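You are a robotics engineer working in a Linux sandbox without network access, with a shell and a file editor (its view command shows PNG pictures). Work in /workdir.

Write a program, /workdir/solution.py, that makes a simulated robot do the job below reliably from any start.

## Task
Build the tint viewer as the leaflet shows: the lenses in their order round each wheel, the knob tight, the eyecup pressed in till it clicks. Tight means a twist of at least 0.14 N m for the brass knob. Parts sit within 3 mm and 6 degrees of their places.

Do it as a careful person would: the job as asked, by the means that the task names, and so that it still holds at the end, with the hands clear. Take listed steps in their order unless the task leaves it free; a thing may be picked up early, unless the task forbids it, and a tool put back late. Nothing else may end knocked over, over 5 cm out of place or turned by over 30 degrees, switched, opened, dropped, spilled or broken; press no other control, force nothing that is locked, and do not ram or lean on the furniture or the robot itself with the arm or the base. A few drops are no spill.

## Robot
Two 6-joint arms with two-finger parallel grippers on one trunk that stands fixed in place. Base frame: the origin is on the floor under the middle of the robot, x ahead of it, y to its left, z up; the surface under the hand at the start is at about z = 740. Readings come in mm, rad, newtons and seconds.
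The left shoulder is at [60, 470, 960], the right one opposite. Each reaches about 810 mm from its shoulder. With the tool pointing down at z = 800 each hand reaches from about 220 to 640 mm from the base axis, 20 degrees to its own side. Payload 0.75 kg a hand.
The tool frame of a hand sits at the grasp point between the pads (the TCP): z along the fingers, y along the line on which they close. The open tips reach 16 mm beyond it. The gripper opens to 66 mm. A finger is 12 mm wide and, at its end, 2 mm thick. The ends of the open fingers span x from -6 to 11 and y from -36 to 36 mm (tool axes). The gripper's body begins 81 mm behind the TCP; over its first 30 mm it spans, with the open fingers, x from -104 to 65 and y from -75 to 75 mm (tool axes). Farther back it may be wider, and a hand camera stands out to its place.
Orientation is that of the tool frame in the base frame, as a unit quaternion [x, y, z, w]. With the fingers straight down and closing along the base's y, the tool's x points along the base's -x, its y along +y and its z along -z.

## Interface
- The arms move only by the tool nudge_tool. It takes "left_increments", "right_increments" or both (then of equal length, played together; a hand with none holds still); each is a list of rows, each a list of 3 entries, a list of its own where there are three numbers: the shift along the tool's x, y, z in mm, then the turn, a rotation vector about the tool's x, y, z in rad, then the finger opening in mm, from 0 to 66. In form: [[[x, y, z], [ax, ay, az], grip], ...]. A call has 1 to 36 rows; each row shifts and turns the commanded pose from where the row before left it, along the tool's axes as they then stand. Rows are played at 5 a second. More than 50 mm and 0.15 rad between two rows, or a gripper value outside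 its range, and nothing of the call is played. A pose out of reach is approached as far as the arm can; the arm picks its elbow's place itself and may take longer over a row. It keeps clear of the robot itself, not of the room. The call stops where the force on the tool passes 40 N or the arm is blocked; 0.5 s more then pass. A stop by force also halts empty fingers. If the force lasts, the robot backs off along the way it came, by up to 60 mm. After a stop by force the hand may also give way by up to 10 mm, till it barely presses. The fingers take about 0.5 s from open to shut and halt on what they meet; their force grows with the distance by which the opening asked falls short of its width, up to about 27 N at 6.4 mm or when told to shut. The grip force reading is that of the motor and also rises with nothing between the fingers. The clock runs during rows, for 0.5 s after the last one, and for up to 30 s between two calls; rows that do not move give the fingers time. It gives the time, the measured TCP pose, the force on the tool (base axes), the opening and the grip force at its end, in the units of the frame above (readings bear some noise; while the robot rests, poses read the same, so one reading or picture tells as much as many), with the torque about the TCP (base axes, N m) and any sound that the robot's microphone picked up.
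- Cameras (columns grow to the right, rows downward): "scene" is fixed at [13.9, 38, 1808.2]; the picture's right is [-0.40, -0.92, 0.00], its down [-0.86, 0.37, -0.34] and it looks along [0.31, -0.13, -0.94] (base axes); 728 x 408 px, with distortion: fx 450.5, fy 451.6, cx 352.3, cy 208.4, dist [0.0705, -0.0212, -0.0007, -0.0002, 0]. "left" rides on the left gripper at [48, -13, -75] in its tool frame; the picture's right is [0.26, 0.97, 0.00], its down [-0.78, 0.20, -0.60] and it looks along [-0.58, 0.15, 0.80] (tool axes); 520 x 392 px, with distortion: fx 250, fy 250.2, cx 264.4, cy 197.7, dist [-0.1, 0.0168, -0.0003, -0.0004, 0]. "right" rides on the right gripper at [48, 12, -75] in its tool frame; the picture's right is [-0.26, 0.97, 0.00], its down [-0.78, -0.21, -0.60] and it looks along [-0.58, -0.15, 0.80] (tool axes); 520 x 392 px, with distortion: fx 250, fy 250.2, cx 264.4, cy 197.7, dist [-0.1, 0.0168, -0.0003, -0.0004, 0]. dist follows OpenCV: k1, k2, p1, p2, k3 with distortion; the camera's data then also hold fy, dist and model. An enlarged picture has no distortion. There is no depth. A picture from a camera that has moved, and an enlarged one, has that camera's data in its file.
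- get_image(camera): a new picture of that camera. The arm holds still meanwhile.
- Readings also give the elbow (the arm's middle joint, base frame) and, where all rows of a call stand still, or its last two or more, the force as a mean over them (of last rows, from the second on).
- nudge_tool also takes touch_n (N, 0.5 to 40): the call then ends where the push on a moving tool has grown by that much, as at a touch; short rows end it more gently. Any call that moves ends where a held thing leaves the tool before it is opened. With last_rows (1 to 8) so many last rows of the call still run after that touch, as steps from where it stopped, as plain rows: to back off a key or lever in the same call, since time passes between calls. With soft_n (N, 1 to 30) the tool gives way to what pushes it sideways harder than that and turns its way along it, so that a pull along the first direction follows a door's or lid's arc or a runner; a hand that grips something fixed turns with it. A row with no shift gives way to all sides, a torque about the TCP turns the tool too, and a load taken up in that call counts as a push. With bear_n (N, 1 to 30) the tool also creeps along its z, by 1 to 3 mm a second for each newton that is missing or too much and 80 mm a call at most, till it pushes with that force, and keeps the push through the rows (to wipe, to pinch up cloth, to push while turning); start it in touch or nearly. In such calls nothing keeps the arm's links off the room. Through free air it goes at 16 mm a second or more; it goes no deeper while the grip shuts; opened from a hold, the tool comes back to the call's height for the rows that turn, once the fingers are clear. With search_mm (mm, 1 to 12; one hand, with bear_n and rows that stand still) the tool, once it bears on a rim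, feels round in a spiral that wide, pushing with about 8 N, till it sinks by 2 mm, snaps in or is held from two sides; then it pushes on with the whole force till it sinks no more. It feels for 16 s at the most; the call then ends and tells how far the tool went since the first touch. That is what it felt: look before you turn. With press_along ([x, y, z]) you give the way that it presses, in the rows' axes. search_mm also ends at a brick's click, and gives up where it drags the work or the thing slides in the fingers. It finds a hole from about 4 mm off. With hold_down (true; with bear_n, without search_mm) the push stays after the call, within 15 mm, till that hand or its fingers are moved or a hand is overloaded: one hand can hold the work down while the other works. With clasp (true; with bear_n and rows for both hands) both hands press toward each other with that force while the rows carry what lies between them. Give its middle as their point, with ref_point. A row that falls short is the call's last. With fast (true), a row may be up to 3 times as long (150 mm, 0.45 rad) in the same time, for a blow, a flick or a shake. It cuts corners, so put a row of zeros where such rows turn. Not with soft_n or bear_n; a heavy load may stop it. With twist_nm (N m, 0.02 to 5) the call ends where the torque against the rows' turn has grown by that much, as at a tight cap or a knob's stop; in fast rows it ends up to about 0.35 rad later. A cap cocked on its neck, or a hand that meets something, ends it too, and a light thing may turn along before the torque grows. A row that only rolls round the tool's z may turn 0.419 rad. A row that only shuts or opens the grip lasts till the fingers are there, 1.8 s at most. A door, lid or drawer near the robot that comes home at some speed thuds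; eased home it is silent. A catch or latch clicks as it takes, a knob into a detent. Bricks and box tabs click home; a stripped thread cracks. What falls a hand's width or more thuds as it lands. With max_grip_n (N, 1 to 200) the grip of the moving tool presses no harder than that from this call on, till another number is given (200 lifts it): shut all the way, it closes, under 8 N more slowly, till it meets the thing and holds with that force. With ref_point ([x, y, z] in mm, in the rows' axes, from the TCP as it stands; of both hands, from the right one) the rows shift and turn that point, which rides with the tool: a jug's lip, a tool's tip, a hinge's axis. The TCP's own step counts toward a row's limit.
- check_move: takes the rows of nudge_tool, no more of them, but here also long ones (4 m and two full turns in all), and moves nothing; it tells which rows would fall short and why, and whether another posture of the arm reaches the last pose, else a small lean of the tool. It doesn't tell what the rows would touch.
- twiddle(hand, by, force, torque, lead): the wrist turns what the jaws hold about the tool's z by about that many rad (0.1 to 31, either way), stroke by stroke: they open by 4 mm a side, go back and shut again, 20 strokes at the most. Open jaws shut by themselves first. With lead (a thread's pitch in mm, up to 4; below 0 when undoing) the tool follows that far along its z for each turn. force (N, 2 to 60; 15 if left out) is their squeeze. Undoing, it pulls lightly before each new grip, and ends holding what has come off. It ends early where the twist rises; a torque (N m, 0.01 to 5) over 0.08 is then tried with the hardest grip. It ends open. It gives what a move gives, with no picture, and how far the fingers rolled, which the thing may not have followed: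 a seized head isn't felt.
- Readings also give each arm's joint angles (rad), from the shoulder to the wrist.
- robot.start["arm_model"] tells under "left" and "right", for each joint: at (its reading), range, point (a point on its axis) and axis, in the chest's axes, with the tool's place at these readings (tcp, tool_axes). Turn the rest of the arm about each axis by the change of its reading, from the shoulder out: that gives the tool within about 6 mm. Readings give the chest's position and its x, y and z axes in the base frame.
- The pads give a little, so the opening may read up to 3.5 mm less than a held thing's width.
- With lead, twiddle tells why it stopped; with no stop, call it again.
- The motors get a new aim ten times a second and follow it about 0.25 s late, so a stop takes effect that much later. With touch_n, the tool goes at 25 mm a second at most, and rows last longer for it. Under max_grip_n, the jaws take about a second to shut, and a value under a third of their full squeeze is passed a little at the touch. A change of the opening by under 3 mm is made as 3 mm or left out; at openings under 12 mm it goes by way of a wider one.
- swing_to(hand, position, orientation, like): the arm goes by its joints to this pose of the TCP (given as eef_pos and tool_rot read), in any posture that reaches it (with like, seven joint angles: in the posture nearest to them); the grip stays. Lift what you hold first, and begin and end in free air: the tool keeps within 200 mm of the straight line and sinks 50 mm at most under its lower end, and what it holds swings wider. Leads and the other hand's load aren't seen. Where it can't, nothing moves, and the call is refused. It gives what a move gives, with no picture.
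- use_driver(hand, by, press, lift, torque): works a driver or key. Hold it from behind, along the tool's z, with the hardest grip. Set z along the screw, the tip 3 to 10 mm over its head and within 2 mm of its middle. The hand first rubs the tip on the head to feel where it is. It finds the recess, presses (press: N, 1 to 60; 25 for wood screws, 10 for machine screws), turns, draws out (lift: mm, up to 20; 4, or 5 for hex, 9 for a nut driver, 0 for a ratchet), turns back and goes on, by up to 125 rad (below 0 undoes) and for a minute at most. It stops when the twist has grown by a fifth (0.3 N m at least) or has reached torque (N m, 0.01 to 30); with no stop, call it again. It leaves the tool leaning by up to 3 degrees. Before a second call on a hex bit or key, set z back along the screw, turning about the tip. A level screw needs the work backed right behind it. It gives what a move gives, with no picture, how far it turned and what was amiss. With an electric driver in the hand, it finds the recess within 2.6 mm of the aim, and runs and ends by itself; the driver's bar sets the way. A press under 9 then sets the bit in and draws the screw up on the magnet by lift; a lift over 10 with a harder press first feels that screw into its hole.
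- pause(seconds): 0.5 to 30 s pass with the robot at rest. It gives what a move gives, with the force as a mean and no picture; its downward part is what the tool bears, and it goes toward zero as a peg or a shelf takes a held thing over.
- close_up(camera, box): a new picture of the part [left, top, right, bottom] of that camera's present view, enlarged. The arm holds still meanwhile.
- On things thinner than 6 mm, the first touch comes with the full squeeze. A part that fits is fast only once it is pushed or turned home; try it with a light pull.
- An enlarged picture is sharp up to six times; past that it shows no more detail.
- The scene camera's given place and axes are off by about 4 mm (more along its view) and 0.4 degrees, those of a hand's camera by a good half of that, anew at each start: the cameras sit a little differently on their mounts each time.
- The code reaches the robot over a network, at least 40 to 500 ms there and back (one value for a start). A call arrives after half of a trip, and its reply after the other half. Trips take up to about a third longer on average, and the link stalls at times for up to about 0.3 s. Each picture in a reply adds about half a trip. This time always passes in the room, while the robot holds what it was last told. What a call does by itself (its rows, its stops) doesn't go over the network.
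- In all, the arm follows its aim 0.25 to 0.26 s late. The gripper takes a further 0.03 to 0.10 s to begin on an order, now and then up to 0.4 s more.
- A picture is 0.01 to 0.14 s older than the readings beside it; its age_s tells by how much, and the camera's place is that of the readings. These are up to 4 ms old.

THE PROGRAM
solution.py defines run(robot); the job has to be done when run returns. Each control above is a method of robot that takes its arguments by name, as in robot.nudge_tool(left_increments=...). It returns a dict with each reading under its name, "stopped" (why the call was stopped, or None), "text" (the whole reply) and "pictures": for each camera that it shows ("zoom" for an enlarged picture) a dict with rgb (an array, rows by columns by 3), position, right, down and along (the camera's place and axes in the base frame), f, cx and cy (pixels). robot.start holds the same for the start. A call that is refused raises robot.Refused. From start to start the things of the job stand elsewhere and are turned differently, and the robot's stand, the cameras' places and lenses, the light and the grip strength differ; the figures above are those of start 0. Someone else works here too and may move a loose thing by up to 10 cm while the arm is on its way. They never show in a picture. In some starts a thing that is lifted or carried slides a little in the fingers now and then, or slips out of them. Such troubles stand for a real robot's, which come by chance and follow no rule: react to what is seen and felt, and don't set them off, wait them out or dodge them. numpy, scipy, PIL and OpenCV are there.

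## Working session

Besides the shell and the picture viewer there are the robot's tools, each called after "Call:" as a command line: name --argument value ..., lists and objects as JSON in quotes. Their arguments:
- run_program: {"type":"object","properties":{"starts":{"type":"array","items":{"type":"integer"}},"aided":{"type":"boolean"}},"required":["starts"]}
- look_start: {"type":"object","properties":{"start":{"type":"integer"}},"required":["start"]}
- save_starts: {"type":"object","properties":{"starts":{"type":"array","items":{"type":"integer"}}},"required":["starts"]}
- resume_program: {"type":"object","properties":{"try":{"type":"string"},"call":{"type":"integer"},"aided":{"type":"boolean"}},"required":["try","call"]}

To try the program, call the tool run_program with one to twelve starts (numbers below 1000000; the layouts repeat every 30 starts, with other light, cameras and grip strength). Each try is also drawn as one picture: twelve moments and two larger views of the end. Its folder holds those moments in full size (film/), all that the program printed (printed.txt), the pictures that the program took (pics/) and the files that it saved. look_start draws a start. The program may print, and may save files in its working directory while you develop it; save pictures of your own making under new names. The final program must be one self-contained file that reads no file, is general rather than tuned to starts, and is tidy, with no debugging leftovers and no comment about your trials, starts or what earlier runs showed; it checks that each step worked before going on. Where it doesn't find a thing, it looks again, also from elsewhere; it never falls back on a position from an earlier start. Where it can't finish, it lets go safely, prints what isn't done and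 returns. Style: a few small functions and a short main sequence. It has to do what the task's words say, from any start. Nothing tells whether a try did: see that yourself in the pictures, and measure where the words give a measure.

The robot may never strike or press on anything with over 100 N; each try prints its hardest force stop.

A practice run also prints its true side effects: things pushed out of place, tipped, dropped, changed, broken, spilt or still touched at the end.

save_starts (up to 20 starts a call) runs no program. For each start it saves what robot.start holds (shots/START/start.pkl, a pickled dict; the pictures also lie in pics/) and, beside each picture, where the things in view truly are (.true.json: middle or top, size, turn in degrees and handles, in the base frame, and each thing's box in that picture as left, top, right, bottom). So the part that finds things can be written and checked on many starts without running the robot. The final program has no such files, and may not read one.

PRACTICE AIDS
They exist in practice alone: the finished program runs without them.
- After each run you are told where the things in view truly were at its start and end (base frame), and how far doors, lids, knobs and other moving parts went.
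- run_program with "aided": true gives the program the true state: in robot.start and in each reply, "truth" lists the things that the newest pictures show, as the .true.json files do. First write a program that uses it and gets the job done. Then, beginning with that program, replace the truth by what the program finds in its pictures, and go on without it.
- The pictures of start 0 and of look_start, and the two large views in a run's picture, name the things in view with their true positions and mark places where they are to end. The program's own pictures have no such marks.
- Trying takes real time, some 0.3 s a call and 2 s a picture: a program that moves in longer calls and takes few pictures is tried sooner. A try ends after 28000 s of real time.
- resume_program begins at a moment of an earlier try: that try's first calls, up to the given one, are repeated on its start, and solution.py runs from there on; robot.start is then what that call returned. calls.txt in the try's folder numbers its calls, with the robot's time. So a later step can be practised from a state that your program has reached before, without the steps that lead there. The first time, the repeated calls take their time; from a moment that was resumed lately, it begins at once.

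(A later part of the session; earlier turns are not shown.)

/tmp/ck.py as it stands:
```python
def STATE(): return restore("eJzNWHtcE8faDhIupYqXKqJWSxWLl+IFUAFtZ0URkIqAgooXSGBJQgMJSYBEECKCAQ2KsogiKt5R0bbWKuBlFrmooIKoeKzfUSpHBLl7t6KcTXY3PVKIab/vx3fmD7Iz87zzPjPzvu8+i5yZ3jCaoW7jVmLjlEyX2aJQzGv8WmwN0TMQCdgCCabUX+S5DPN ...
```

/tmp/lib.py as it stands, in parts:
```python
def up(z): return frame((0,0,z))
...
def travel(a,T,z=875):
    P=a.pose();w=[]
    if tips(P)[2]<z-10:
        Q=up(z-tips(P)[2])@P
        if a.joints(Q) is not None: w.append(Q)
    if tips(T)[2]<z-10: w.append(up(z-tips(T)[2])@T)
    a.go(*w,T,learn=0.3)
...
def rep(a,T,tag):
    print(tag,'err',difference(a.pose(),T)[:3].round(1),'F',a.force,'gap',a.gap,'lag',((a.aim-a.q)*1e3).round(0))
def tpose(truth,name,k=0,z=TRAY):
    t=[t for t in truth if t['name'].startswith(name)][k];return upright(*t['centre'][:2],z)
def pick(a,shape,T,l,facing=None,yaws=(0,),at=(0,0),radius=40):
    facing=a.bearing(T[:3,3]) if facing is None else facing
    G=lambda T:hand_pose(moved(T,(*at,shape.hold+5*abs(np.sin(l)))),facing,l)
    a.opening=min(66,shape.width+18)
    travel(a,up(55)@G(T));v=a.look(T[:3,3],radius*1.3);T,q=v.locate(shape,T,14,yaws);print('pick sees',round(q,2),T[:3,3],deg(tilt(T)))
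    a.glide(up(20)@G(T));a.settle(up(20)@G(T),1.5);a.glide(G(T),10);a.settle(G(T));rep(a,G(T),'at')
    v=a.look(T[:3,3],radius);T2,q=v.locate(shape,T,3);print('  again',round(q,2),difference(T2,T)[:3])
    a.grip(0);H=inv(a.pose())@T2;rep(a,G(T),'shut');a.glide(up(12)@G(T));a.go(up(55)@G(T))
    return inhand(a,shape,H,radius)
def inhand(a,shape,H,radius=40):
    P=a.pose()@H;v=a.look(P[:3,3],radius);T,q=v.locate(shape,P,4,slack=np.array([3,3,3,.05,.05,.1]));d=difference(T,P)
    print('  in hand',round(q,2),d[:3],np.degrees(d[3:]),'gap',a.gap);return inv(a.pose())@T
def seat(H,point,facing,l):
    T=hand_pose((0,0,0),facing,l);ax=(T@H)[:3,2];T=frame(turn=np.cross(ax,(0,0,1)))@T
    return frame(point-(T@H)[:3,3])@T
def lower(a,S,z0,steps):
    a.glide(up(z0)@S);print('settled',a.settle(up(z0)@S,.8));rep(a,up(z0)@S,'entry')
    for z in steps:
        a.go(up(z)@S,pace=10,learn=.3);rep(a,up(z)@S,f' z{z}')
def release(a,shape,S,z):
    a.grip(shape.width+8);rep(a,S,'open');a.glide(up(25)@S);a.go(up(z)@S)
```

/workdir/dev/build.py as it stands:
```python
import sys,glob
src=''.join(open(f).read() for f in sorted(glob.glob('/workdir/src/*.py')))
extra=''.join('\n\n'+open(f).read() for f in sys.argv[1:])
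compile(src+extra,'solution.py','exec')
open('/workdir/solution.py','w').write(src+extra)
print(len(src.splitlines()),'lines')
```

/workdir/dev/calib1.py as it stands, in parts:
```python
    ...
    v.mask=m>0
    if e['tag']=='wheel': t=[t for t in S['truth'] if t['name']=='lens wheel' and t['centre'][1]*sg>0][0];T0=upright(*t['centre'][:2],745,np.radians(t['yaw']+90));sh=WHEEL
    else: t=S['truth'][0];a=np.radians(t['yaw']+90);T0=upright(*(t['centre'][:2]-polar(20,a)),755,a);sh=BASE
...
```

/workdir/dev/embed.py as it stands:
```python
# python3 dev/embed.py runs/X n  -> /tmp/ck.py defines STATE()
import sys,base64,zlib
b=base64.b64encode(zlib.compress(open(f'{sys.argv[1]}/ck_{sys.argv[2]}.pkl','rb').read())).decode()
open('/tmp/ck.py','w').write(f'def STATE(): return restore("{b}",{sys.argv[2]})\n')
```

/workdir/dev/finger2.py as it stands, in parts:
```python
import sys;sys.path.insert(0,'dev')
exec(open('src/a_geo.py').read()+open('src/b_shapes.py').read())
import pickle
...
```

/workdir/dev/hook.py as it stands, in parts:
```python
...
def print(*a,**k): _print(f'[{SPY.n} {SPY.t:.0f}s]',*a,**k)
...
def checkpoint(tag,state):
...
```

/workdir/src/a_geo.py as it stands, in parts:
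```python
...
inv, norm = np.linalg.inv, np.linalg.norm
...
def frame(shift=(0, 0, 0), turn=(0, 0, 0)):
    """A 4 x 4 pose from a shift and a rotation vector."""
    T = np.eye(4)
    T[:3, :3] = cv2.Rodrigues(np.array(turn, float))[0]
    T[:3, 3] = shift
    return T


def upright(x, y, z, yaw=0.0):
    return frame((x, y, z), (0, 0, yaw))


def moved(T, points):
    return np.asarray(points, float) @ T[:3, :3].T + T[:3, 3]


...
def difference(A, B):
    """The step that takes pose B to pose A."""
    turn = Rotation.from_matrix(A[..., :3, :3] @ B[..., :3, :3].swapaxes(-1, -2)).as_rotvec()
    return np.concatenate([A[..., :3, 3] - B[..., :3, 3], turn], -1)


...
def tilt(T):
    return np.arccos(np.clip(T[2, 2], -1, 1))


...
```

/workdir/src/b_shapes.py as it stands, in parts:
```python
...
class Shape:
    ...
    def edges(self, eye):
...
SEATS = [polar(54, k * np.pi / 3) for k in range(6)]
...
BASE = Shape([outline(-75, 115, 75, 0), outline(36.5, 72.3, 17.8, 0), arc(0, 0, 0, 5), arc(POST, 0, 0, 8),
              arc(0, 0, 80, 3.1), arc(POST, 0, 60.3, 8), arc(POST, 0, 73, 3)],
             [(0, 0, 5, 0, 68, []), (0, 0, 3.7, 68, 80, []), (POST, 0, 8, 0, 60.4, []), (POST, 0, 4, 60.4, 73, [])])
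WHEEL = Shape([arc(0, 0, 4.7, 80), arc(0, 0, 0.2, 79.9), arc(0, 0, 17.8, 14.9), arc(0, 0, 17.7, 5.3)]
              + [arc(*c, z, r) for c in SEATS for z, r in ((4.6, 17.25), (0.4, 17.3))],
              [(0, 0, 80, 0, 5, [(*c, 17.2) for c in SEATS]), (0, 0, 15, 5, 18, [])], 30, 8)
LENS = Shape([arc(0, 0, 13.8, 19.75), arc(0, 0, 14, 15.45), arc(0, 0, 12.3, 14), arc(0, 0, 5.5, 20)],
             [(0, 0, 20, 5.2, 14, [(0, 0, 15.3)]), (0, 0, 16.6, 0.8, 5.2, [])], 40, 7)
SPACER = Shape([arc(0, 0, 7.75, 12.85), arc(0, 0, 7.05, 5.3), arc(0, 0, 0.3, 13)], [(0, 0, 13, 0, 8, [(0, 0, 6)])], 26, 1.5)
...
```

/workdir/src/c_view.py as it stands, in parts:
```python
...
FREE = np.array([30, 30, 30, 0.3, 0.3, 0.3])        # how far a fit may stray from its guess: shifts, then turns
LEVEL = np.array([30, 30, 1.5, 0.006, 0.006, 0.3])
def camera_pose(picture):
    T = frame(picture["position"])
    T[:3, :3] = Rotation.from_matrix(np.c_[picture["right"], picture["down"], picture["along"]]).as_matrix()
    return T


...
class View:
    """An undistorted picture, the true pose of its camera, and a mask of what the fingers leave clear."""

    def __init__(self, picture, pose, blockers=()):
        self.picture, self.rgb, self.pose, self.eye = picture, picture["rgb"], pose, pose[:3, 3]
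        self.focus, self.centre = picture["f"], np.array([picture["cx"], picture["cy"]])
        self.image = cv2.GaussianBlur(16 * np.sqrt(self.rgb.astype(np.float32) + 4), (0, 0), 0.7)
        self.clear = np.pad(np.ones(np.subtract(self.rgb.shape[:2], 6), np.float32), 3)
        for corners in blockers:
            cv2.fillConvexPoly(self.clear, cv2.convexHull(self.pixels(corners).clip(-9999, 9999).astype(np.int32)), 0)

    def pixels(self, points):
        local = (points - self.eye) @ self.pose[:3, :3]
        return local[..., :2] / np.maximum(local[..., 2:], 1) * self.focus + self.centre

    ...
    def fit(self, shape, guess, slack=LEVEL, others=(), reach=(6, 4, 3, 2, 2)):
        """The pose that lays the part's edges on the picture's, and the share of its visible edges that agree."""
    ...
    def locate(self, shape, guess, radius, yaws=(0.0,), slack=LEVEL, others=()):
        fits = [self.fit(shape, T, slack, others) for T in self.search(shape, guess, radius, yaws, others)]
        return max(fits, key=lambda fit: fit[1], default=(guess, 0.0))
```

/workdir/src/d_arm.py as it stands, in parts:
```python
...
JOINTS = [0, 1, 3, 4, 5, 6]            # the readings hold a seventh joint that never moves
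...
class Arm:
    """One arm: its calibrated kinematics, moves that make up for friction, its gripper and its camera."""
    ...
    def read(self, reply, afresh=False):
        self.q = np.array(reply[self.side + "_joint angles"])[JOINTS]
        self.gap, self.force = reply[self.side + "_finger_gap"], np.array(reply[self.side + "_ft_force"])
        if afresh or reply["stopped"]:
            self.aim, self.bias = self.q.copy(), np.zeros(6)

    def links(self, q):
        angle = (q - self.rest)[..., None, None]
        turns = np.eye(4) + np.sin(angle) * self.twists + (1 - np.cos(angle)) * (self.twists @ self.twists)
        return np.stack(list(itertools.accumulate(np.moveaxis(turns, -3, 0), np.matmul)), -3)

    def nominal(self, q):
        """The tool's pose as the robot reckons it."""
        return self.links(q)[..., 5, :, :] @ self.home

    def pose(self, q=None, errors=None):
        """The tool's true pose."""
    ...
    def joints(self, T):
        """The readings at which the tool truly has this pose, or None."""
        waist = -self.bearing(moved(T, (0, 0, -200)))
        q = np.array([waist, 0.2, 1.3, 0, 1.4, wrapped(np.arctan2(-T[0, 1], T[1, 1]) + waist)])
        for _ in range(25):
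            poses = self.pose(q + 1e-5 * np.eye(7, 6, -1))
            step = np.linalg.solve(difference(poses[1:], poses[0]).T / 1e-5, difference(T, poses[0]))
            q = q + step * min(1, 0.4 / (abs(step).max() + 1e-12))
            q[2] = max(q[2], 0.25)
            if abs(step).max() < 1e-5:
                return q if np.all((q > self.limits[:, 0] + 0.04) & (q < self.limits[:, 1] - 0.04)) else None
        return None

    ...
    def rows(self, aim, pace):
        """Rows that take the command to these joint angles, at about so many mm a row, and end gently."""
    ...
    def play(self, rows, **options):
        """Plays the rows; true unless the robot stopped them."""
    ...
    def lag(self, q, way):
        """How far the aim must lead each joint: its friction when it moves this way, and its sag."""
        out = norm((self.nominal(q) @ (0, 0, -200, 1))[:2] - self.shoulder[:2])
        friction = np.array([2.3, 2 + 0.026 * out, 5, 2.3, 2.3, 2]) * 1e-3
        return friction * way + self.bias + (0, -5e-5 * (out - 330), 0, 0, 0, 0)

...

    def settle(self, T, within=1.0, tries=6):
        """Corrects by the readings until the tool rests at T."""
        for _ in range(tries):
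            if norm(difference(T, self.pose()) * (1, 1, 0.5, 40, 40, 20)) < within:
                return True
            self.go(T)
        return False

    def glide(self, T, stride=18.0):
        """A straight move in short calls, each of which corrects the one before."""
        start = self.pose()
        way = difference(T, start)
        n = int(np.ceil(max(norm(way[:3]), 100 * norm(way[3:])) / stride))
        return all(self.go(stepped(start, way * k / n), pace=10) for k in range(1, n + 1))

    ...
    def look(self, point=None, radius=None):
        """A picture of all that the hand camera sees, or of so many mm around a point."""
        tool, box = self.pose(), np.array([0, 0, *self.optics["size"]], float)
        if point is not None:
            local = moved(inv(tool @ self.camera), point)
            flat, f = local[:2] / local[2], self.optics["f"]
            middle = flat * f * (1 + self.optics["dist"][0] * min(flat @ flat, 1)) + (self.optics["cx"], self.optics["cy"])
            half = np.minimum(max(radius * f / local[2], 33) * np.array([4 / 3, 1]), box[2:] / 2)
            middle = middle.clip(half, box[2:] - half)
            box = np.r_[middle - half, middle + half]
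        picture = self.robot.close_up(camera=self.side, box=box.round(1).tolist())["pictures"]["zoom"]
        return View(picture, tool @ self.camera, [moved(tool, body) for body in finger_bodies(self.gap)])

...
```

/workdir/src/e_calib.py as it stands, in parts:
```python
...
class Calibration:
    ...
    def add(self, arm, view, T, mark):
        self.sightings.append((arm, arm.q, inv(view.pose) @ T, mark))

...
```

View /workdir/v/a.png

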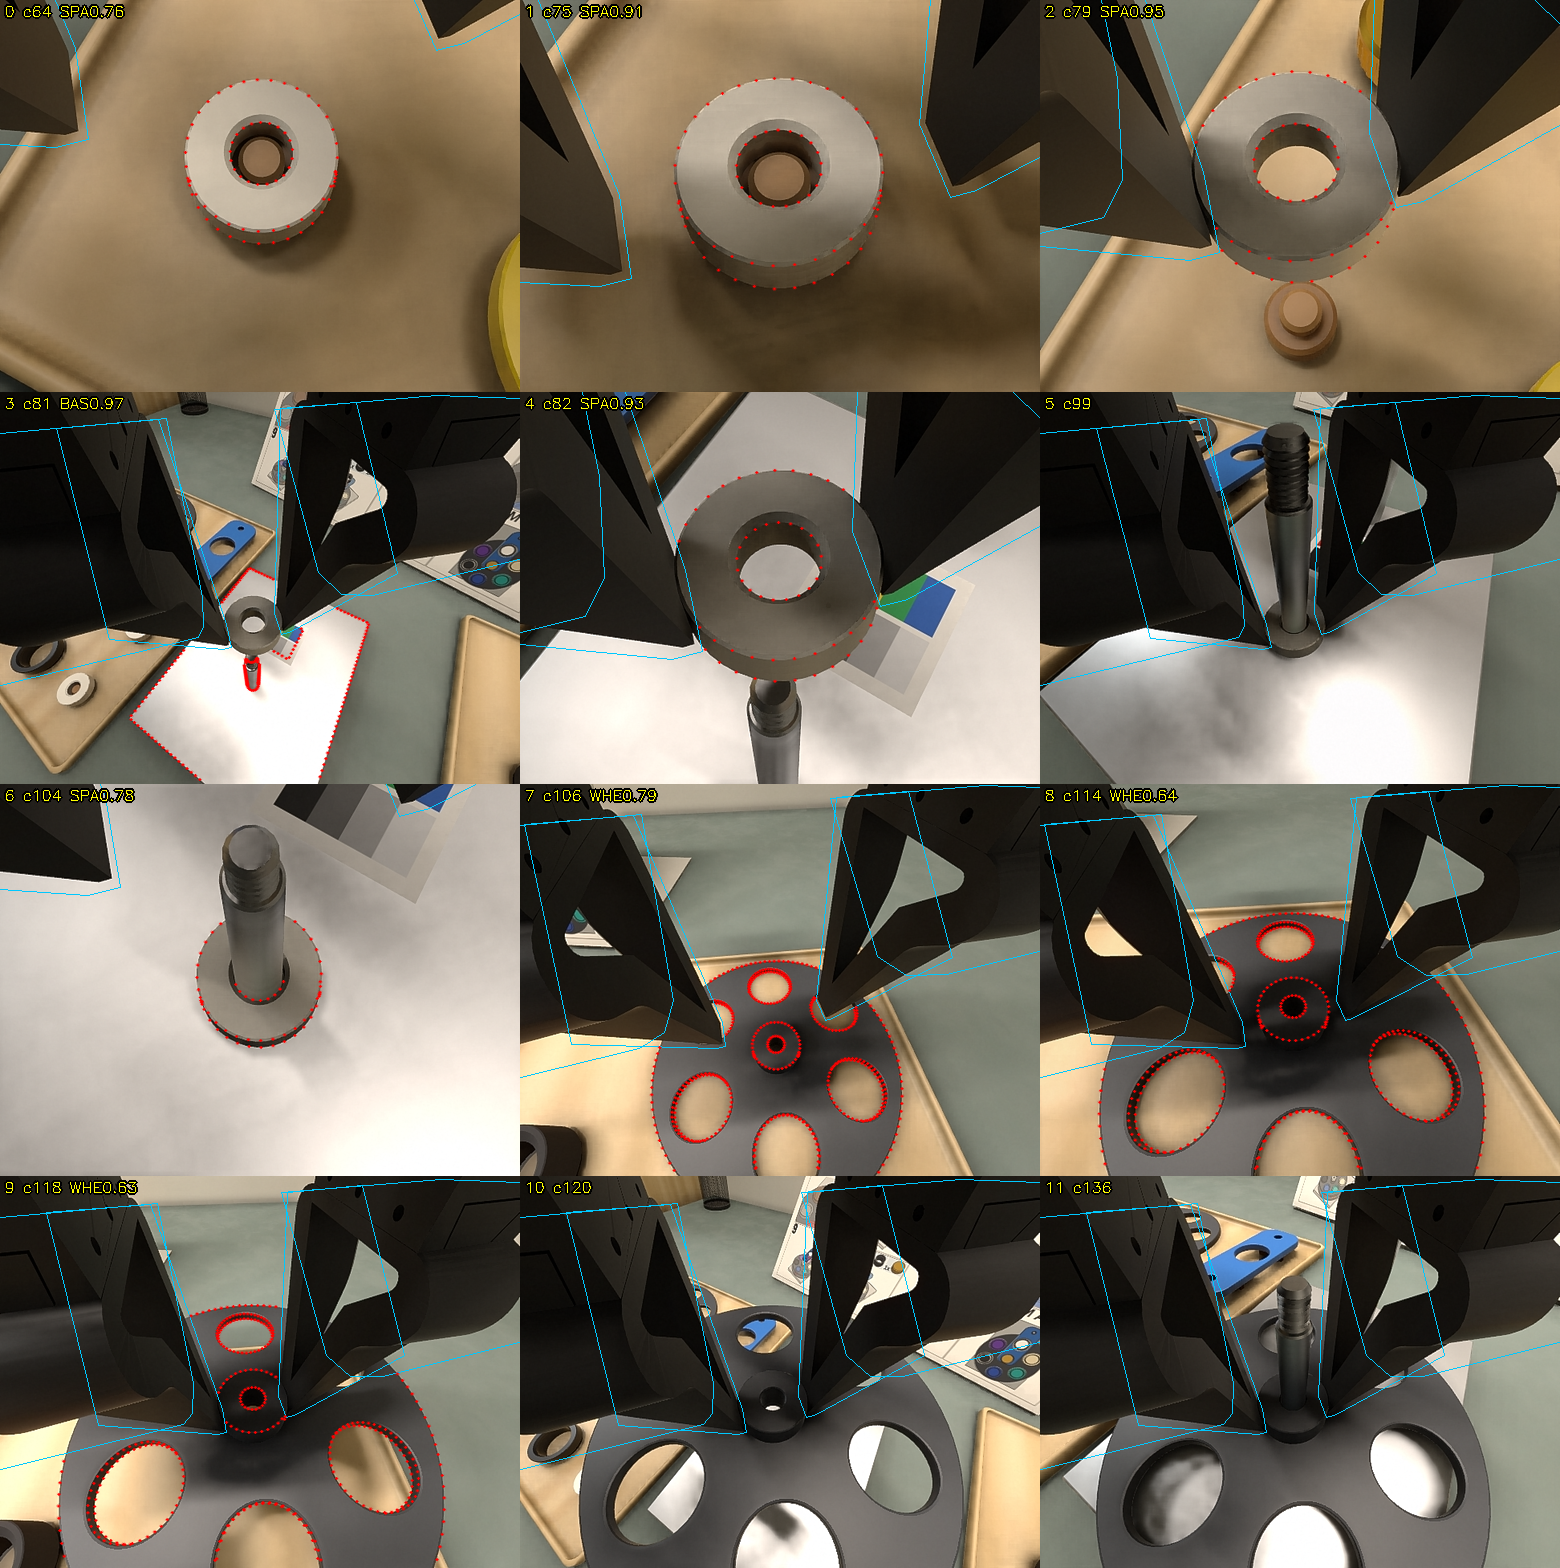

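```bash
cd /workdir && cat > /tmp/t.py <<'E'
import pickle,numpy as np,sys,cv2
exec(open('src/a_geo.py').read()+open('src/b_shapes.py').read()+open('src/c_view.py').read())
np.set_printoptions(suppress=True,precision=2,linewidth=200)
L=pickle.load(open('runs/013_start3/log.pkl','rb'))
last=None
for e in L:
    if e['kind']=='call' and e['r'].get('truth'):
        t=[(t['name'][:9],t['centre'],t['size'],t.get('foot_top_z'),t['tilt']) for t in e['r']['truth'] if t['name'] in('white spacer','lens wheel') and abs(t['centre'][1]+45)<20]
        if t!=last:print(e['n'],t)
        last=t
V=[e for e in L if e['kind']=='view']
base=V[3]['fits'][0]['T'];print(base[:3,3],tilt(base))
for i in(3,5,6,12):
    v=View(V[i]['pic'],V[i]['pose'],V[i]['blockers'])
    for name,sl in(('level',LEVEL),('free',FREE)):
        T,q=v.fit(BASE,base,sl,reach=(10,8,6,4,3,2,2));print(i,name,round(q,2),difference(T,base)*[1,1,1,1e3,1e3,1e3],moved(T,(0,0,80))-moved(base,(0,0,80)))
v=View(V[6]['pic'],V[6]['pose']);im=cv2.resize(v.rgb[:,:,::-1],None,fx=3,fy=3,interpolation=cv2.INTER_CUBIC)
for sh,c in((BASE,(0,0,255)),(SPACER,(0,255,0))):
    for u in v.pixels(v.edges(sh,base)[0]):cv2.circle(im,tuple(((u+.5)*3-.5).astype(int).tolist()),2,c,-1)
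cv2.imwrite('v/a.png',im[::-1,::-1][:900,400:1200])
E
python3 /tmp/t.py
```

```text
63 []
80 [('white spa', [432.0, -45.0, 875.0], [26.0, 26.0, 8.0], [870.0, 879.0], 1)]
82 [('white spa', [432.0, -45.0, 874.0], [26.0, 26.0, 8.0], [870.0, 879.0], 1)]
83 [('white spa', [432.0, -45.0, 859.0], [26.0, 26.0, 8.0], [855.0, 864.0], 1)]
84 [('white spa', [428.0, -45.0, 841.0], [26.0, 26.0, 8.0], [836.0, 845.0], 2)]
85 [('white spa', [429.0, -45.0, 843.0], [26.0, 26.0, 8.0], [839.0, 848.0], 2)]
86 [('white spa', [429.0, -45.0, 839.0], [26.0, 26.0, 8.0], [835.0, 844.0], 1)]
87 [('white spa', [431.0, -46.0, 845.0], [26.0, 26.0, 8.0], [841.0, 849.0], 1)]
88 [('white spa', [432.0, -45.0, 845.0], [26.0, 26.0, 8.0], [841.0, 849.0], 1)]
89 [('white spa', [430.0, -46.0, 841.0], [26.0, 26.0, 8.0], [836.0, 845.0], 2)]
90 [('white spa', [430.0, -44.0, 847.0], [26.0, 26.0, 8.0], [843.0, 852.0], 1)]
91 [('white spa', [428.0, -45.0, 833.0], [26.0, 26.0, 8.0], [828.0, 837.0], 1)]
92 [('white spa', [429.0, -44.0, 826.0], [26.0, 26.0, 8.0], [821.0, 830.0], 2)]
93 [('white spa', [430.0, -44.0, 825.0], [26.0, 26.0, 8.0], [818.0, 832.0], 9)]
94 [('white spa', [429.0, -45.0, 803.0], [26.0, 26.0, 8.0], [797.0, 809.0], 7)]
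95 [('white spa', [429.0, -45.0, 787.0], [26.0, 26.0, 8.0], [781.0, 793.0], 7)]
96 [('white spa', [429.0, -45.0, 774.0], [26.0, 26.0, 8.0], [768.0, 780.0], 7)]
97 [('white spa', [429.0, -45.0, 766.0], [26.0, 26.0, 8.0], [760.0, 772.0], 7)]
98 [('white spa', [429.0, -45.0, 763.0], [26.0, 26.0, 8.0], [757.0, 769.0], 7)]
100 [('white spa', [429.0, -46.0, 760.0], [26.0, 26.0, 8.0], [756.0, 764.0], 0)]
119 [('white spa', [429.0, -46.0, 760.0], [26.0, 26.0, 8.0], [756.0, 764.0], 0), ('lens whee', [432.0, -42.0, 876.0], [160.0, 160.0, 18.0], [866.0, 887.0], 1)]
121 [('white spa', [429.0, -46.0, 760.0], [26.0, 26.0, 8.0], [756.0, 764.0], 0), ('lens whee', [432.0, -42.0, 866.0], [160.0, 160.0, 18.0], [855.0, 877.0], 1)]
122 [('white spa', [429.0, -46.0, 760.0], [26.0, 26.0, 8.0], [756.0, 764.0], 0), ('lens whee', [431.0, -46.0, 849.0], [160.0, 160.0, 18.0], [839.0, 858.0], 0)]
123 [('white spa', [429.0, -46.0, 760.0], [26.0, 26.0, 8.0], [756.0, 764.0], 0), ('lens whee', [430.0, -46.0, 845.0], [160.0, 160.0, 18.0], [835.0, 855.0], 0)]
124 [('white spa', [429.0, -46.0, 760.0], [26.0, 26.0, 8.0], [756.0, 764.0], 0), ('lens whee', [431.0, -45.0, 848.0], [160.0, 160.0, 18.0], [838.0, 857.0], 0)]
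125 [('white spa', [429.0, -46.0, 760.0], [26.0, 26.0, 8.0], [756.0, 764.0], 0), ('lens whee', [430.0, -45.0, 847.0], [160.0, 160.0, 18.0], [837.0, 856.0], 0)]
126 [('white spa', [429.0, -46.0, 760.0], [26.0, 26.0, 8.0], [756.0, 764.0], 0), ('lens whee', [429.0, -45.0, 846.0], [160.0, 160.0, 18.0], [836.0, 855.0], 0)]
128 [('white spa', [429.0, -46.0, 760.0], [26.0, 26.0, 8.0], [756.0, 764.0], 0), ('lens whee', [429.0, -45.0, 840.0], [160.0, 160.0, 18.0], [830.0, 849.0], 0)]
129 [('white spa', [429.0, -46.0, 760.0], [26.0, 26.0, 8.0], [756.0, 764.0], 0), ('lens whee', [430.0, -44.0, 832.0], [160.0, 160.0, 18.0], [823.0, 842.0], 0)]
130 [('white spa', [429.0, -46.0, 760.0], [26.0, 26.0, 8.0], [756.0, 764.0], 0), ('lens whee', [429.0, -45.0, 823.0], [160.0, 160.0, 18.0], [805.0, 841.0], 6)]
131 [('white spa', [429.0, -45.0, 760.0], [26.0, 26.0, 8.0], [756.0, 764.0], 0), ('lens whee', [429.0, -45.0, 801.0], [160.0, 160.0, 18.0], [788.0, 814.0], 2)]
132 [('white spa', [429.0, -45.0, 760.0], [26.0, 26.0, 8.0], [756.0, 764.0], 0), ('lens whee', [429.0, -45.0, 786.0], [160.0, 160.0, 18.0], [774.0, 799.0], 2)]
133 [('white spa', [429.0, -45.0, 760.0], [26.0, 26.0, 8.0], [756.0, 764.0], 0), ('lens whee', [429.0, -45.0, 780.0], [160.0, 160.0, 18.0], [767.0, 793.0], 2)]
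134 [('white spa', [429.0, -45.0, 760.0], [26.0, 26.0, 8.0], [756.0, 764.0], 0), ('lens whee', [429.0, -45.0, 773.0], [160.0, 160.0, 18.0], [760.0, 786.0], 2)]
135 [('white spa', [429.0, -46.0, 760.0], [26.0, 26.0, 8.0], [756.0, 765.0], 2), ('lens whee', [429.0, -45.0, 773.0], [160.0, 160.0, 18.0], [760.0, 786.0], 2)]
137 [('white spa', [429.0, -46.0, 760.0], [26.0, 26.0, 8.0], [756.0, 764.0], 0), ('lens whee', [429.0, -45.0, 773.0], [160.0, 160.0, 18.0], [763.0, 783.0], 0)]
138 [('white spa', [429.0, -46.0, 760.0], [26.0, 26.0, 8.0], [756.0, 764.0], 0), ('lens whee', [429.0, -45.0, 773.0], [160.0, 160.0, 18.0], [764.0, 782.0], 0)]
[433.58 -45.77 755.49] 0.002009352832724509
3 level 0.89 [-0.01 -0.   -0.01  0.15 -0.2  -0.  ] [-0.03 -0.02 -0.01]
3 free 0.89 [-0.01 -0.   -0.02  0.29 -0.28 -0.01] [-0.03 -0.03 -0.02]
5 level 0.54 [-0.58 -0.56 -0.39  0.01 -1.99 -1.51] [-0.74 -0.56 -0.39]
5 free 0.51 [ -0.42  -0.64  -0.13   6.62 -15.94   6.06] [-1.7  -1.18 -0.14]
6 level 0.69 [-1.56 -0.77  0.83 -2.04  3.1   4.  ] [-1.31 -0.6   0.83]
6 free 0.68 [-1.61 -0.8   0.98 -2.33  3.54  4.55] [-1.33 -0.62  0.98]
12 level 0.61 [-0.54 -0.56 -0.67 -1.09  1.36 -0.97] [-0.43 -0.48 -0.67]
12 free 0.6 [-0.54 -0.57 -0.7  -1.3   1.61 -0.91] [-0.41 -0.47 -0.7 ]
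```

View /workdir/v/a.png

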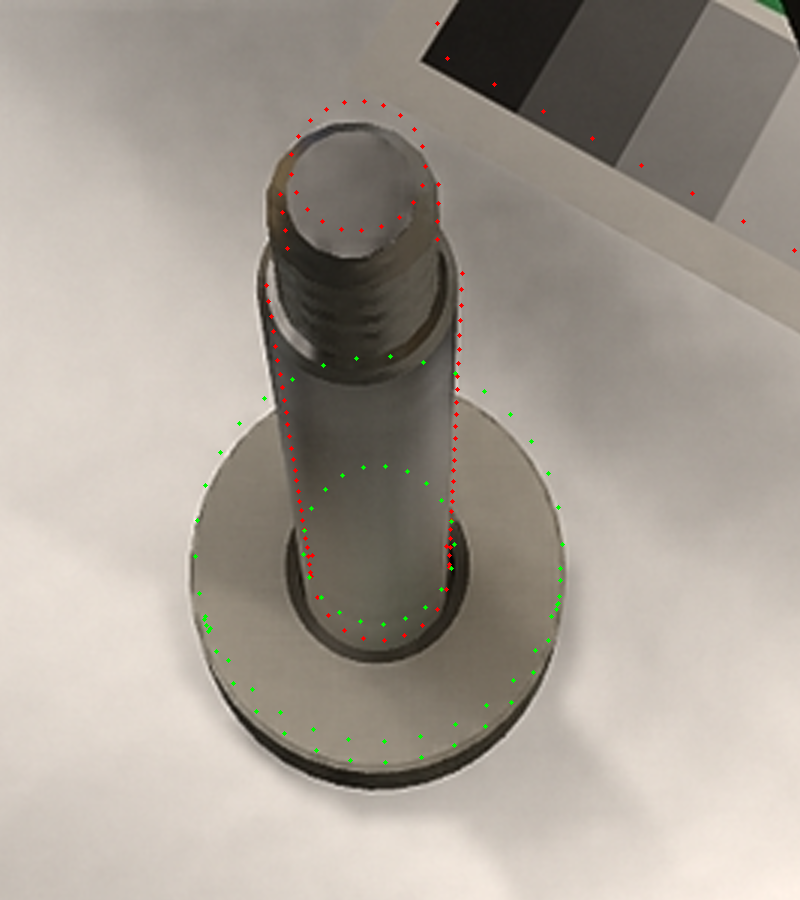

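```bash
cd /workdir && cat > dev/load.py <<'E'
import pickle,numpy as np,sys,cv2,glob
sys.path.insert(0,'/workdir/dev')
exec(''.join(open(f).read() for f in sorted(glob.glob('/workdir/src/*.py'))))
np.set_printoptions(suppress=True,precision=2,linewidth=200)
def log(run): return pickle.load(open(sorted(glob.glob(f'/workdir/runs/*{run}*'))[-1]+'/log.pkl','rb'))
def views(run): return [e for e in log(run) if e['kind']=='view']
def view(e): return View(e['pic'],e['pose'],e['blockers'])
class Fake:
    def __init__(s,start): s.start=start
E
cat > /tmp/t.py <<'E'
exec(open('dev/load.py').read())
S=log('012_start3')[0]['start'];A={h:Arm(Fake(S),h) for h in('left','right')}
for run in('012_start3','013_start3'):
  r=None;seen=set()
  for e in log(run):
    if e['kind']=='call' and 't' in e['r']: r=e['r']
    if e['kind']=='call' and e['name']=='close_up': h=e['args']['camera']
    if e['kind']=='view' and e['n'] not in seen:
        seen.add(e['n']);a=A[h];q=np.array(r[h+'_joint angles'])[JOINTS];d=difference(camera_pose(e['pic']),a.nominal(q)@a.given_camera);print(e['n'],h[0],d*[1,1,1,1e3,1e3,1e3],e['pic']['age_s'],end=' | ' if len(seen)%2 else '\n')
E
python3 /tmp/t.py
```

```text
4 l [ 0.01 -0.06 -0.02  0.72  0.74 -0.13] 0.047 | 6 l [ 0.03  0.15 -0.12  0.87  0.1  -0.56] 0.046
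8 l [-0.38 -0.19 -0.77  0.75  0.36 -1.63] 0.038 | 10 l [-0.15  0.   -0.61 -1.62  2.46 -4.39] 0.024
12 l [-0.14  0.7  -0.32  0.57  1.99 -1.2 ] 0.047 | 14 l [-0.27 -0.03  0.34 -1.15  0.74  0.3 ] 0.046
16 l [ 0.23  0.02  0.03  0.1   0.04 -1.14] 0.019 | 18 l [-0.38  0.26  0.12  1.12  1.01 -1.14] 0.049
20 l [-0.54 -0.14  0.16  0.31 -0.53 -1.17] 0.028 | 23 r [ 0.33  0.27  0.4   0.02 -1.57 -0.72] 0.022
25 r [-0.11 -0.34 -0.32  1.39  0.95  1.46] 0.032 | 27 r [ 0.31  0.26  0.26  1.14 -1.28 -1.32] 0.022
29 r [-0.13 -0.04  0.46  0.5  -0.35 -1.18] 0.037 | 31 r [ 0.26  0.24 -0.37  0.28  1.01 -1.21] 0.046
33 r [ 0.13  0.01 -0.08  0.32 -0.95 -0.14] 0.031 | 35 r [-0.52  0.44 -0.58  0.69  0.13 -0.37] 0.033
37 r [ 0.24 -0.56  0.29 -0.82 -0.19 -0.86] 0.026 | 40 r [-0.1   0.46  0.35  0.87 -2.25  0.58] 0.031
46 r [-0.57  0.04  0.04  0.01  0.22 -0.05] 0.026 | 48 r [-0.68  0.14 -0.26  0.14  0.9  -0.95] 0.049
62 r [-0.04 -0.15 -0.02  0.33 -0.08 -1.42] 0.048 | 64 r [-0.33 -0.27  0.08 -0.44  0.7  -1.69] 0.029 | 75 r [-0.38 -0.06  0.21  0.59 -0.02 -1.81] 0.042
79 r [ 0.28  0.19  0.55  3.   -3.05 -1.06] 0.049 | 81 r [-0.12 -0.34 -0.35 -1.11  1.07 -0.66] 0.046
82 r [-0.22 -0.44 -0.65 -1.48  1.4  -0.65] 0.039 | 99 r [-0.44 -0.03 -0.35 -1.4   0.45  0.25] 0.044
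104 r [ 0.32 -0.    0.55  1.24 -2.55 -0.87] 0.03 | 106 r [ 0.26 -0.38  0.17 -0.53 -0.53 -1.62] 0.039
114 r [ 0.17 -0.06 -0.09 -0.34 -0.9   0.28] 0.045 | 118 r [-0.42  0.09  0.11  0.16  1.65 -0.2 ] 0.052
120 r [ 0.18 -0.2  -0.32  0.82 -0.17 -0.38] 0.028 | 136 r [-0.16 -0.27  0.08 -0.24  0.15 -0.29] 0.03
141 r [-0.13  0.28  0.28  1.03 -1.46  0.32] 0.029 | 
```

```bash
cd /workdir && cat > /tmp/t.py <<'E'
exec(open('dev/load.py').read())
L=log('005_start9');S=L[0]['start'];A={h:Arm(Fake(S),h) for h in('left','right')};D=[];E=[]
for e in L[1:]:
    if e['kind']=='pic':
        h=e['h'];a=A[h];r=e['r'];q=np.array(r[h+'_joint angles'])[JOINTS];D.append(difference(camera_pose(e['pic']),a.nominal(q)@a.given_camera)*[1,1,1,1e3,1e3,1e3]);E.append(r[h+'_eef_pos']-a.nominal(q)[:3,3])
print(np.std(D,0),np.mean(D,0),np.std(E,0))
Q=np.array([e['r']['left_joint angles'] for e in L[1:] if e['kind']=='move'])
for j in JOINTS: print(j,abs(np.exp(2j*np.pi*np.unique(Q[:,j])/(2*np.pi/4096)).mean()),end=' ')
E
python3 /tmp/t.py
```

```text
[0.25 0.27 0.31 0.78 0.95 1.21] [-0.07 -0.12  0.08 -0.09  0.34 -0.66] [0.26 0.29 0.29]
0 0.1356195507102288 1 0.06883757209864826 3 0.07446928559004758 4 0.18579135465776841 5 0.12883777069631877 6 0.06074985705045565 
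```

```bash
cd /workdir && python3 - <<'E'
s=open('src/d_arm.py').read()
s=s.replace('''        if afresh or reply["stopped"]:
''','''        tool = frame(reply[self.side + "_eef_pos"], Rotation.from_quat(reply[self.side + "_tool_rot"]).as_rotvec())
        self.refine(tool, 0.0008)
        if afresh or reply["stopped"]:
''')
s=s.replace('''    def links(self, q):
''','''    def refine(self, tool, rough):
        """Sharpens the joint readings by the finer reading of the tool's pose, whose turn is good to `rough`."""
        weight = 1 / np.array([0.06, 0.06, 0.06, rough, rough, rough])
        rates = np.vstack([self.rates(self.nominal, self.q) * weight[:, None], np.eye(6) / 0.0007])
        self.q = self.q + np.linalg.lstsq(rates, np.r_[difference(tool, self.nominal(self.q)) * weight, np.zeros(6)], None)[0]

    @staticmethod
    def rates(pose_of, q):
        """How the tool shifts and turns with each joint."""
        poses = pose_of(q + 1e-5 * np.eye(7, 6, -1))
        return difference(poses[1:], poses[0]).T / 1e-5

    def links(self, q):
''')
s=s.replace("""            poses = self.pose(q + 1e-5 * np.eye(7, 6, -1))
            step = np.linalg.solve(difference(poses[1:], poses[0]).T / 1e-5, difference(T, poses[0]))
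""","""            step = np.linalg.solve(self.rates(self.pose, q), difference(T, self.pose(q)))
""")
s=s.replace('''        return View(picture, tool @ self.camera, [''','''        self.refine(camera_pose(picture) @ inv(self.given_camera), 0.0001)
        tool = self.pose()
        return View(picture, tool @ self.camera, [''')
a=s.index('    def settle(');b=s.index('    def glide(')
s=s[:a]+'''    def trim(self, T, within=0.5, tries=4):
        """Brings the fingers over T's place with the two light wrist joints, while friction holds the others."""
        for _ in range(tries):
            miss = difference(T, self.pose())[:2]
            if norm(miss) < within:
                break
            step = np.zeros(6)
            step[3:5] = np.linalg.solve(self.rates(self.pose, self.q)[:2, 3:5], miss.clip(-4, 4))
            goal = self.q + step
            self.play(self.rows(goal + self.lag(goal, np.clip(step / 0.002, -1, 1)), 10))
            self.bias[3:5] += 0.5 * (goal - self.q)[3:5]

'''+s[b:]
open('src/d_arm.py','w').write(s)
s=open('/tmp/lib.py').read()
s=s.replace("a.glide(up(20)@G(T));a.settle(up(20)@G(T),1.5);a.glide(G(T),10);a.settle(G(T));","a.glide(up(10)@G(T));a.glide(G(T),6);a.trim(G(T),.8);")
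s=s.replace("print('settled',a.settle(up(z0)@S,.8));","rep(a,up(z0)@S,'glided');n=SPY.n;a.trim(up(z0)@S);print('trims',SPY.n-n);")
s+='''
def tru(name,near=None):
    print('   truth',[(t['centre'],t['foot_top_z'],t['tilt'],t['yaw']) for t in SPY.truth if t['name'].startswith(name) and (near is None or norm(np.array(t['centre'][:2])-near[:2])<15)])
'''
open('/tmp/lib.py','w').write(s)
E
python3 dev/embed.py runs/013_start3 141; cat > /tmp/test1.py <<'E'
def test(robot):
    arms,base,wheels,truth,W=STATE();L,R=arms;p=base[:3,3]
    a=R;stack=[(BASE,base)]
    ks=sorted(range(6),key=lambda k:norm(moved(W,(*SEATS[k],0))[:2]-a.shoulder[:2]))
    for name,k,offs in(('red',ks[0],[(3,0),(0,3),(-2,0),(0,-2),(1.5,0),(0,0)]),('yellow',ks[1],[(0,0)]),('pink',ks[2],[(0,0)])):
        H=pick(a,LENS,tpose(truth,name),0,radius=32)
        hole=lambda:moved(W,(*SEATS[k],0));d=p-hole();f=np.arctan2(d[1],d[0])
        S=seat(H,hole(),f,0);travel(a,up(55)@S,885);v=a.look();W,q=v.locate(WHEEL,W,3,others=stack+[(LENS,a.pose()@H)]);print('wheel',q,difference(W,base))
        for o in offs:
            H=inhand(a,LENS,H,32);S=frame(upright(0,0,0,f)[:3,:3]@(*o,0))@seat(H,hole(),f,0);print('offset',o)
            lower(a,S,9,[3,-1,-4]);tru(name)
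            if o!=(0,0):a.glide(up(25)@S)
        release(a,LENS,S,55);v=a.look();T,q=v.locate(LENS,frame(hole()),4,others=stack);print('lens',q,difference(T,frame(hole())));tru(name);stack.append((LENS,T))
    checkpoint('lens',(arms,base,wheels,truth,W))
E
python3 dev/build.py dev/hook.py /tmp/lib.py /tmp/ck.py /tmp/test1.py
```

```text
595 lines
```

Call:
resume_program --try "013_start3" --call 141 --aided true

```text
start 3: the program ran to its end; ended at 285 s after 89 calls; force stops 0; side effects: tint yellow is still touched; picture: runs/014_start3/film.png
truly, at the start (base frame, mm): tint viewer base middle [520.0, -65.0, 787.0], turned -84.0 degrees; white spacer middle [339.0, 84.0, 755.0], turned -90.0 degrees; white spacer middle [409.0, 84.0, 755.0], turned -90.0 degrees; white spacer middle [339.0, -244.0, 755.0], turned -90.0 degrees; lens wheel middle [533.0, 230.0, 754.0], turned -90.0 degrees; red tint lens middle [407.0, -374.0, 752.0], turned -90.0 degrees; orange tint lens middle [337.0, 282.0, 752.0], turned -90.0 degrees; yellow tint lens middle [337.0, -306.0, 752.0], turned -90.0 degrees; green tint lens middle [407.0, 146.0, 752.0], turned -90.0 degrees; brown tint lens middle [337.0, 214.0, 752.0], turned -90.0 degrees; grey tint lens middle [399.0, -452.0, 752.0], turned 118.0 degrees; lens wheel middle [533.0, -390.0, 754.0], turned -90.0 degrees; blue tint lens middle [407.0, 282.0, 752.0], turned -90.0 degrees; teal tint lens middle [337.0, -442.0, 752.0], turned -90.0 degrees; cream tint lens middle [407.0, 214.0, 752.0], turned -90.0 degrees; pink tint lens middle [407.0, -306.0, 752.0], turned -90.0 degrees
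truly, at the end (base frame, mm): tint viewer base middle [449.0, -44.0, 787.0], turned -87.0 degrees; white spacer middle [339.0, 84.0, 755.0], turned -90.0 degrees; white spacer middle [409.0, 84.0, 755.0], turned -90.0 degrees; lens wheel middle [533.0, 230.0, 754.0], turned -90.0 degrees; red tint lens middle [388.0, -81.0, 771.0], turned -63.0 degrees; orange tint lens middle [337.0, 282.0, 752.0], turned -90.0 degrees; yellow tint lens middle [337.0, -308.0, 806.0], turned -90.0 degrees; green tint lens middle [407.0, 146.0, 752.0], turned -90.0 degrees; brown tint lens middle [337.0, 214.0, 752.0], turned -90.0 degrees; grey tint lens middle [399.0, -452.0, 752.0], turned 118.0 degrees; lens wheel middle [429.0, -45.0, 773.0], turned -49.0 degrees; blue tint lens middle [407.0, 282.0, 752.0], turned -90.0 degrees; teal tint lens middle [337.0, -442.0, 752.0], turned -90.0 degrees; cream tint lens middle [407.0, 214.0, 752.0], turned -90.0 degrees; pink tint lens middle [407.0, -306.0, 752.0], turned -90.0 degrees; purple tint lens middle [337.0, -374.0, 752.0], turned -90.0 degrees
1] gap 38.3 lag [-1. -8.  0. -2. -5. -3.]
[200 251s]  z3 err [ 0.3 -0.6 -0.4] F [-2.4 -3.3  2.3] gap 38.3 lag [ 2.  9. -3. -2. -5. -2.]
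[201 252s]  z-1 err [ 0.  -0.2  0. ] F [-3.  -3.8  4.3] gap 38.3 lag [ 1.  8.  1.  0. -8. -3.]
[202 253s]  z-4 err [ 0.  -0.2  2.8] F [-1.3 -0.6 13.4] gap 38.3 lag [  0.  13.   6.   0. -13.  -5.]
[202 253s]    truth [([389.0, -81.0, 770.0], [763.0, 777.0], 0, -63.0)]
[205 256s]   in hand 0.67 [ 0.16 -0.25  0.14] [-0.1  -0.02  0.  ] gap 38.3
[205 256s] offset (0, 0)
[206 258s] glided err [ 0.5  0.1 -0.7] F [1.4 1.3 1.2] gap 38.3 lag [ 1.  8.  2. -3.  0. -3.]
[210 262s] trims 4
[210 262s] entry err [0.3 0.6 0.1] F [ 1.4  0.2 -0.3] gap 38.3 lag [ 1. -8. -2. -5.  1. -3.]
[211 264s]  z3 err [ 0.3 -0.3 -2.3] F [0.6 0.3 1.4] gap 38.3 lag [ 2.  4.  2. -4. -0.  1.]
[212 265s]  z-1 err [ 0.3 -0.3  1.4] F [-1.2  0.3  2.5] gap 38.3 lag [ 2.  8. -1. -1. -7. -0.]
[213 266s]  z-4 err [0.6 0.1 2.8] F [-0.5 -1.8  5.2] gap 38.3 lag [ 2. 12.  1. -2. -8. -2.]
[213 266s]    truth [([388.0, -81.0, 770.0], [763.0, 777.0], 0, -63.0)]
[214 267s] open err [ 0.9  0.5 -1.2] F [-1.  -1.   3.1] gap 48.3 lag [ 2. 12.  2. -1. -6. -2.]
[218 271s] lens 0.825503355704698 [ 0.96  0.29 -1.27  0.   -0.    0.  ]
[218 271s]    truth [([388.0, -81.0, 771.0], [764.0, 778.0], 0, -63.0)]
[220 275s] pick sees 0.61 [ 339.93 -305.61  746.24] 0.1
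[225 281s] at err [-0.6  0.2 -0.5] F [-0.2  0.   0.9] gap 58.3 lag [ -2.  11.  -2. -16.   4.   5.]
[226 281s]   again 0.69 [0.14 0.53 0.02]
[227 282s] shut err [-0.4 -0.  -0.6] F [-0.8 -0.1  3.1] gap 38.3 lag [ -3.  10.  -2. -12.   5.   4.]
[230 285s]   in hand 0.73 [ 0.6  -0.21 -0.09] [ 0.68 -0.69  0.01] gap 38.3
Traceback (most recent call last):
  File "solution.py", line 631, in run
    try: (globals().get('test') or _run)(SPY)
         ~~~~~~~~~~~~~~~~~~~~~~~~~~~~~~~^^^^^
  File "solution.py", line 707, in test
    S=seat(H,hole(),f,0);travel(a,up(55)@S,885);v=a.look();W,q=v.locate(WHEEL,W,3,others=stack+[(LENS,a.pose()@H)]);print('wheel',q,difference(W,base))
                         ~~~~~~^^^^^^^^^^^^^^^^
  File "solution.py", line 663, in travel
    a.go(*w,T,learn=0.3)
    ~~~~^^^^^^^^^^^^^^^^
  File "solution.py", line 428, in go
    for goal in map(self.need, poses):
                ~~~^^^^^^^^^^^^^^^^^^
  File "solution.py", line 395, in need
    raise Unfinished(f"the {self.side} arm cannot reach {T[:3, 3].round()}")
<run_path>.Unfinished: the right arm cannot reach [442. -97. 901.]

[230 285s] real 113 s, cpu 2 s
```

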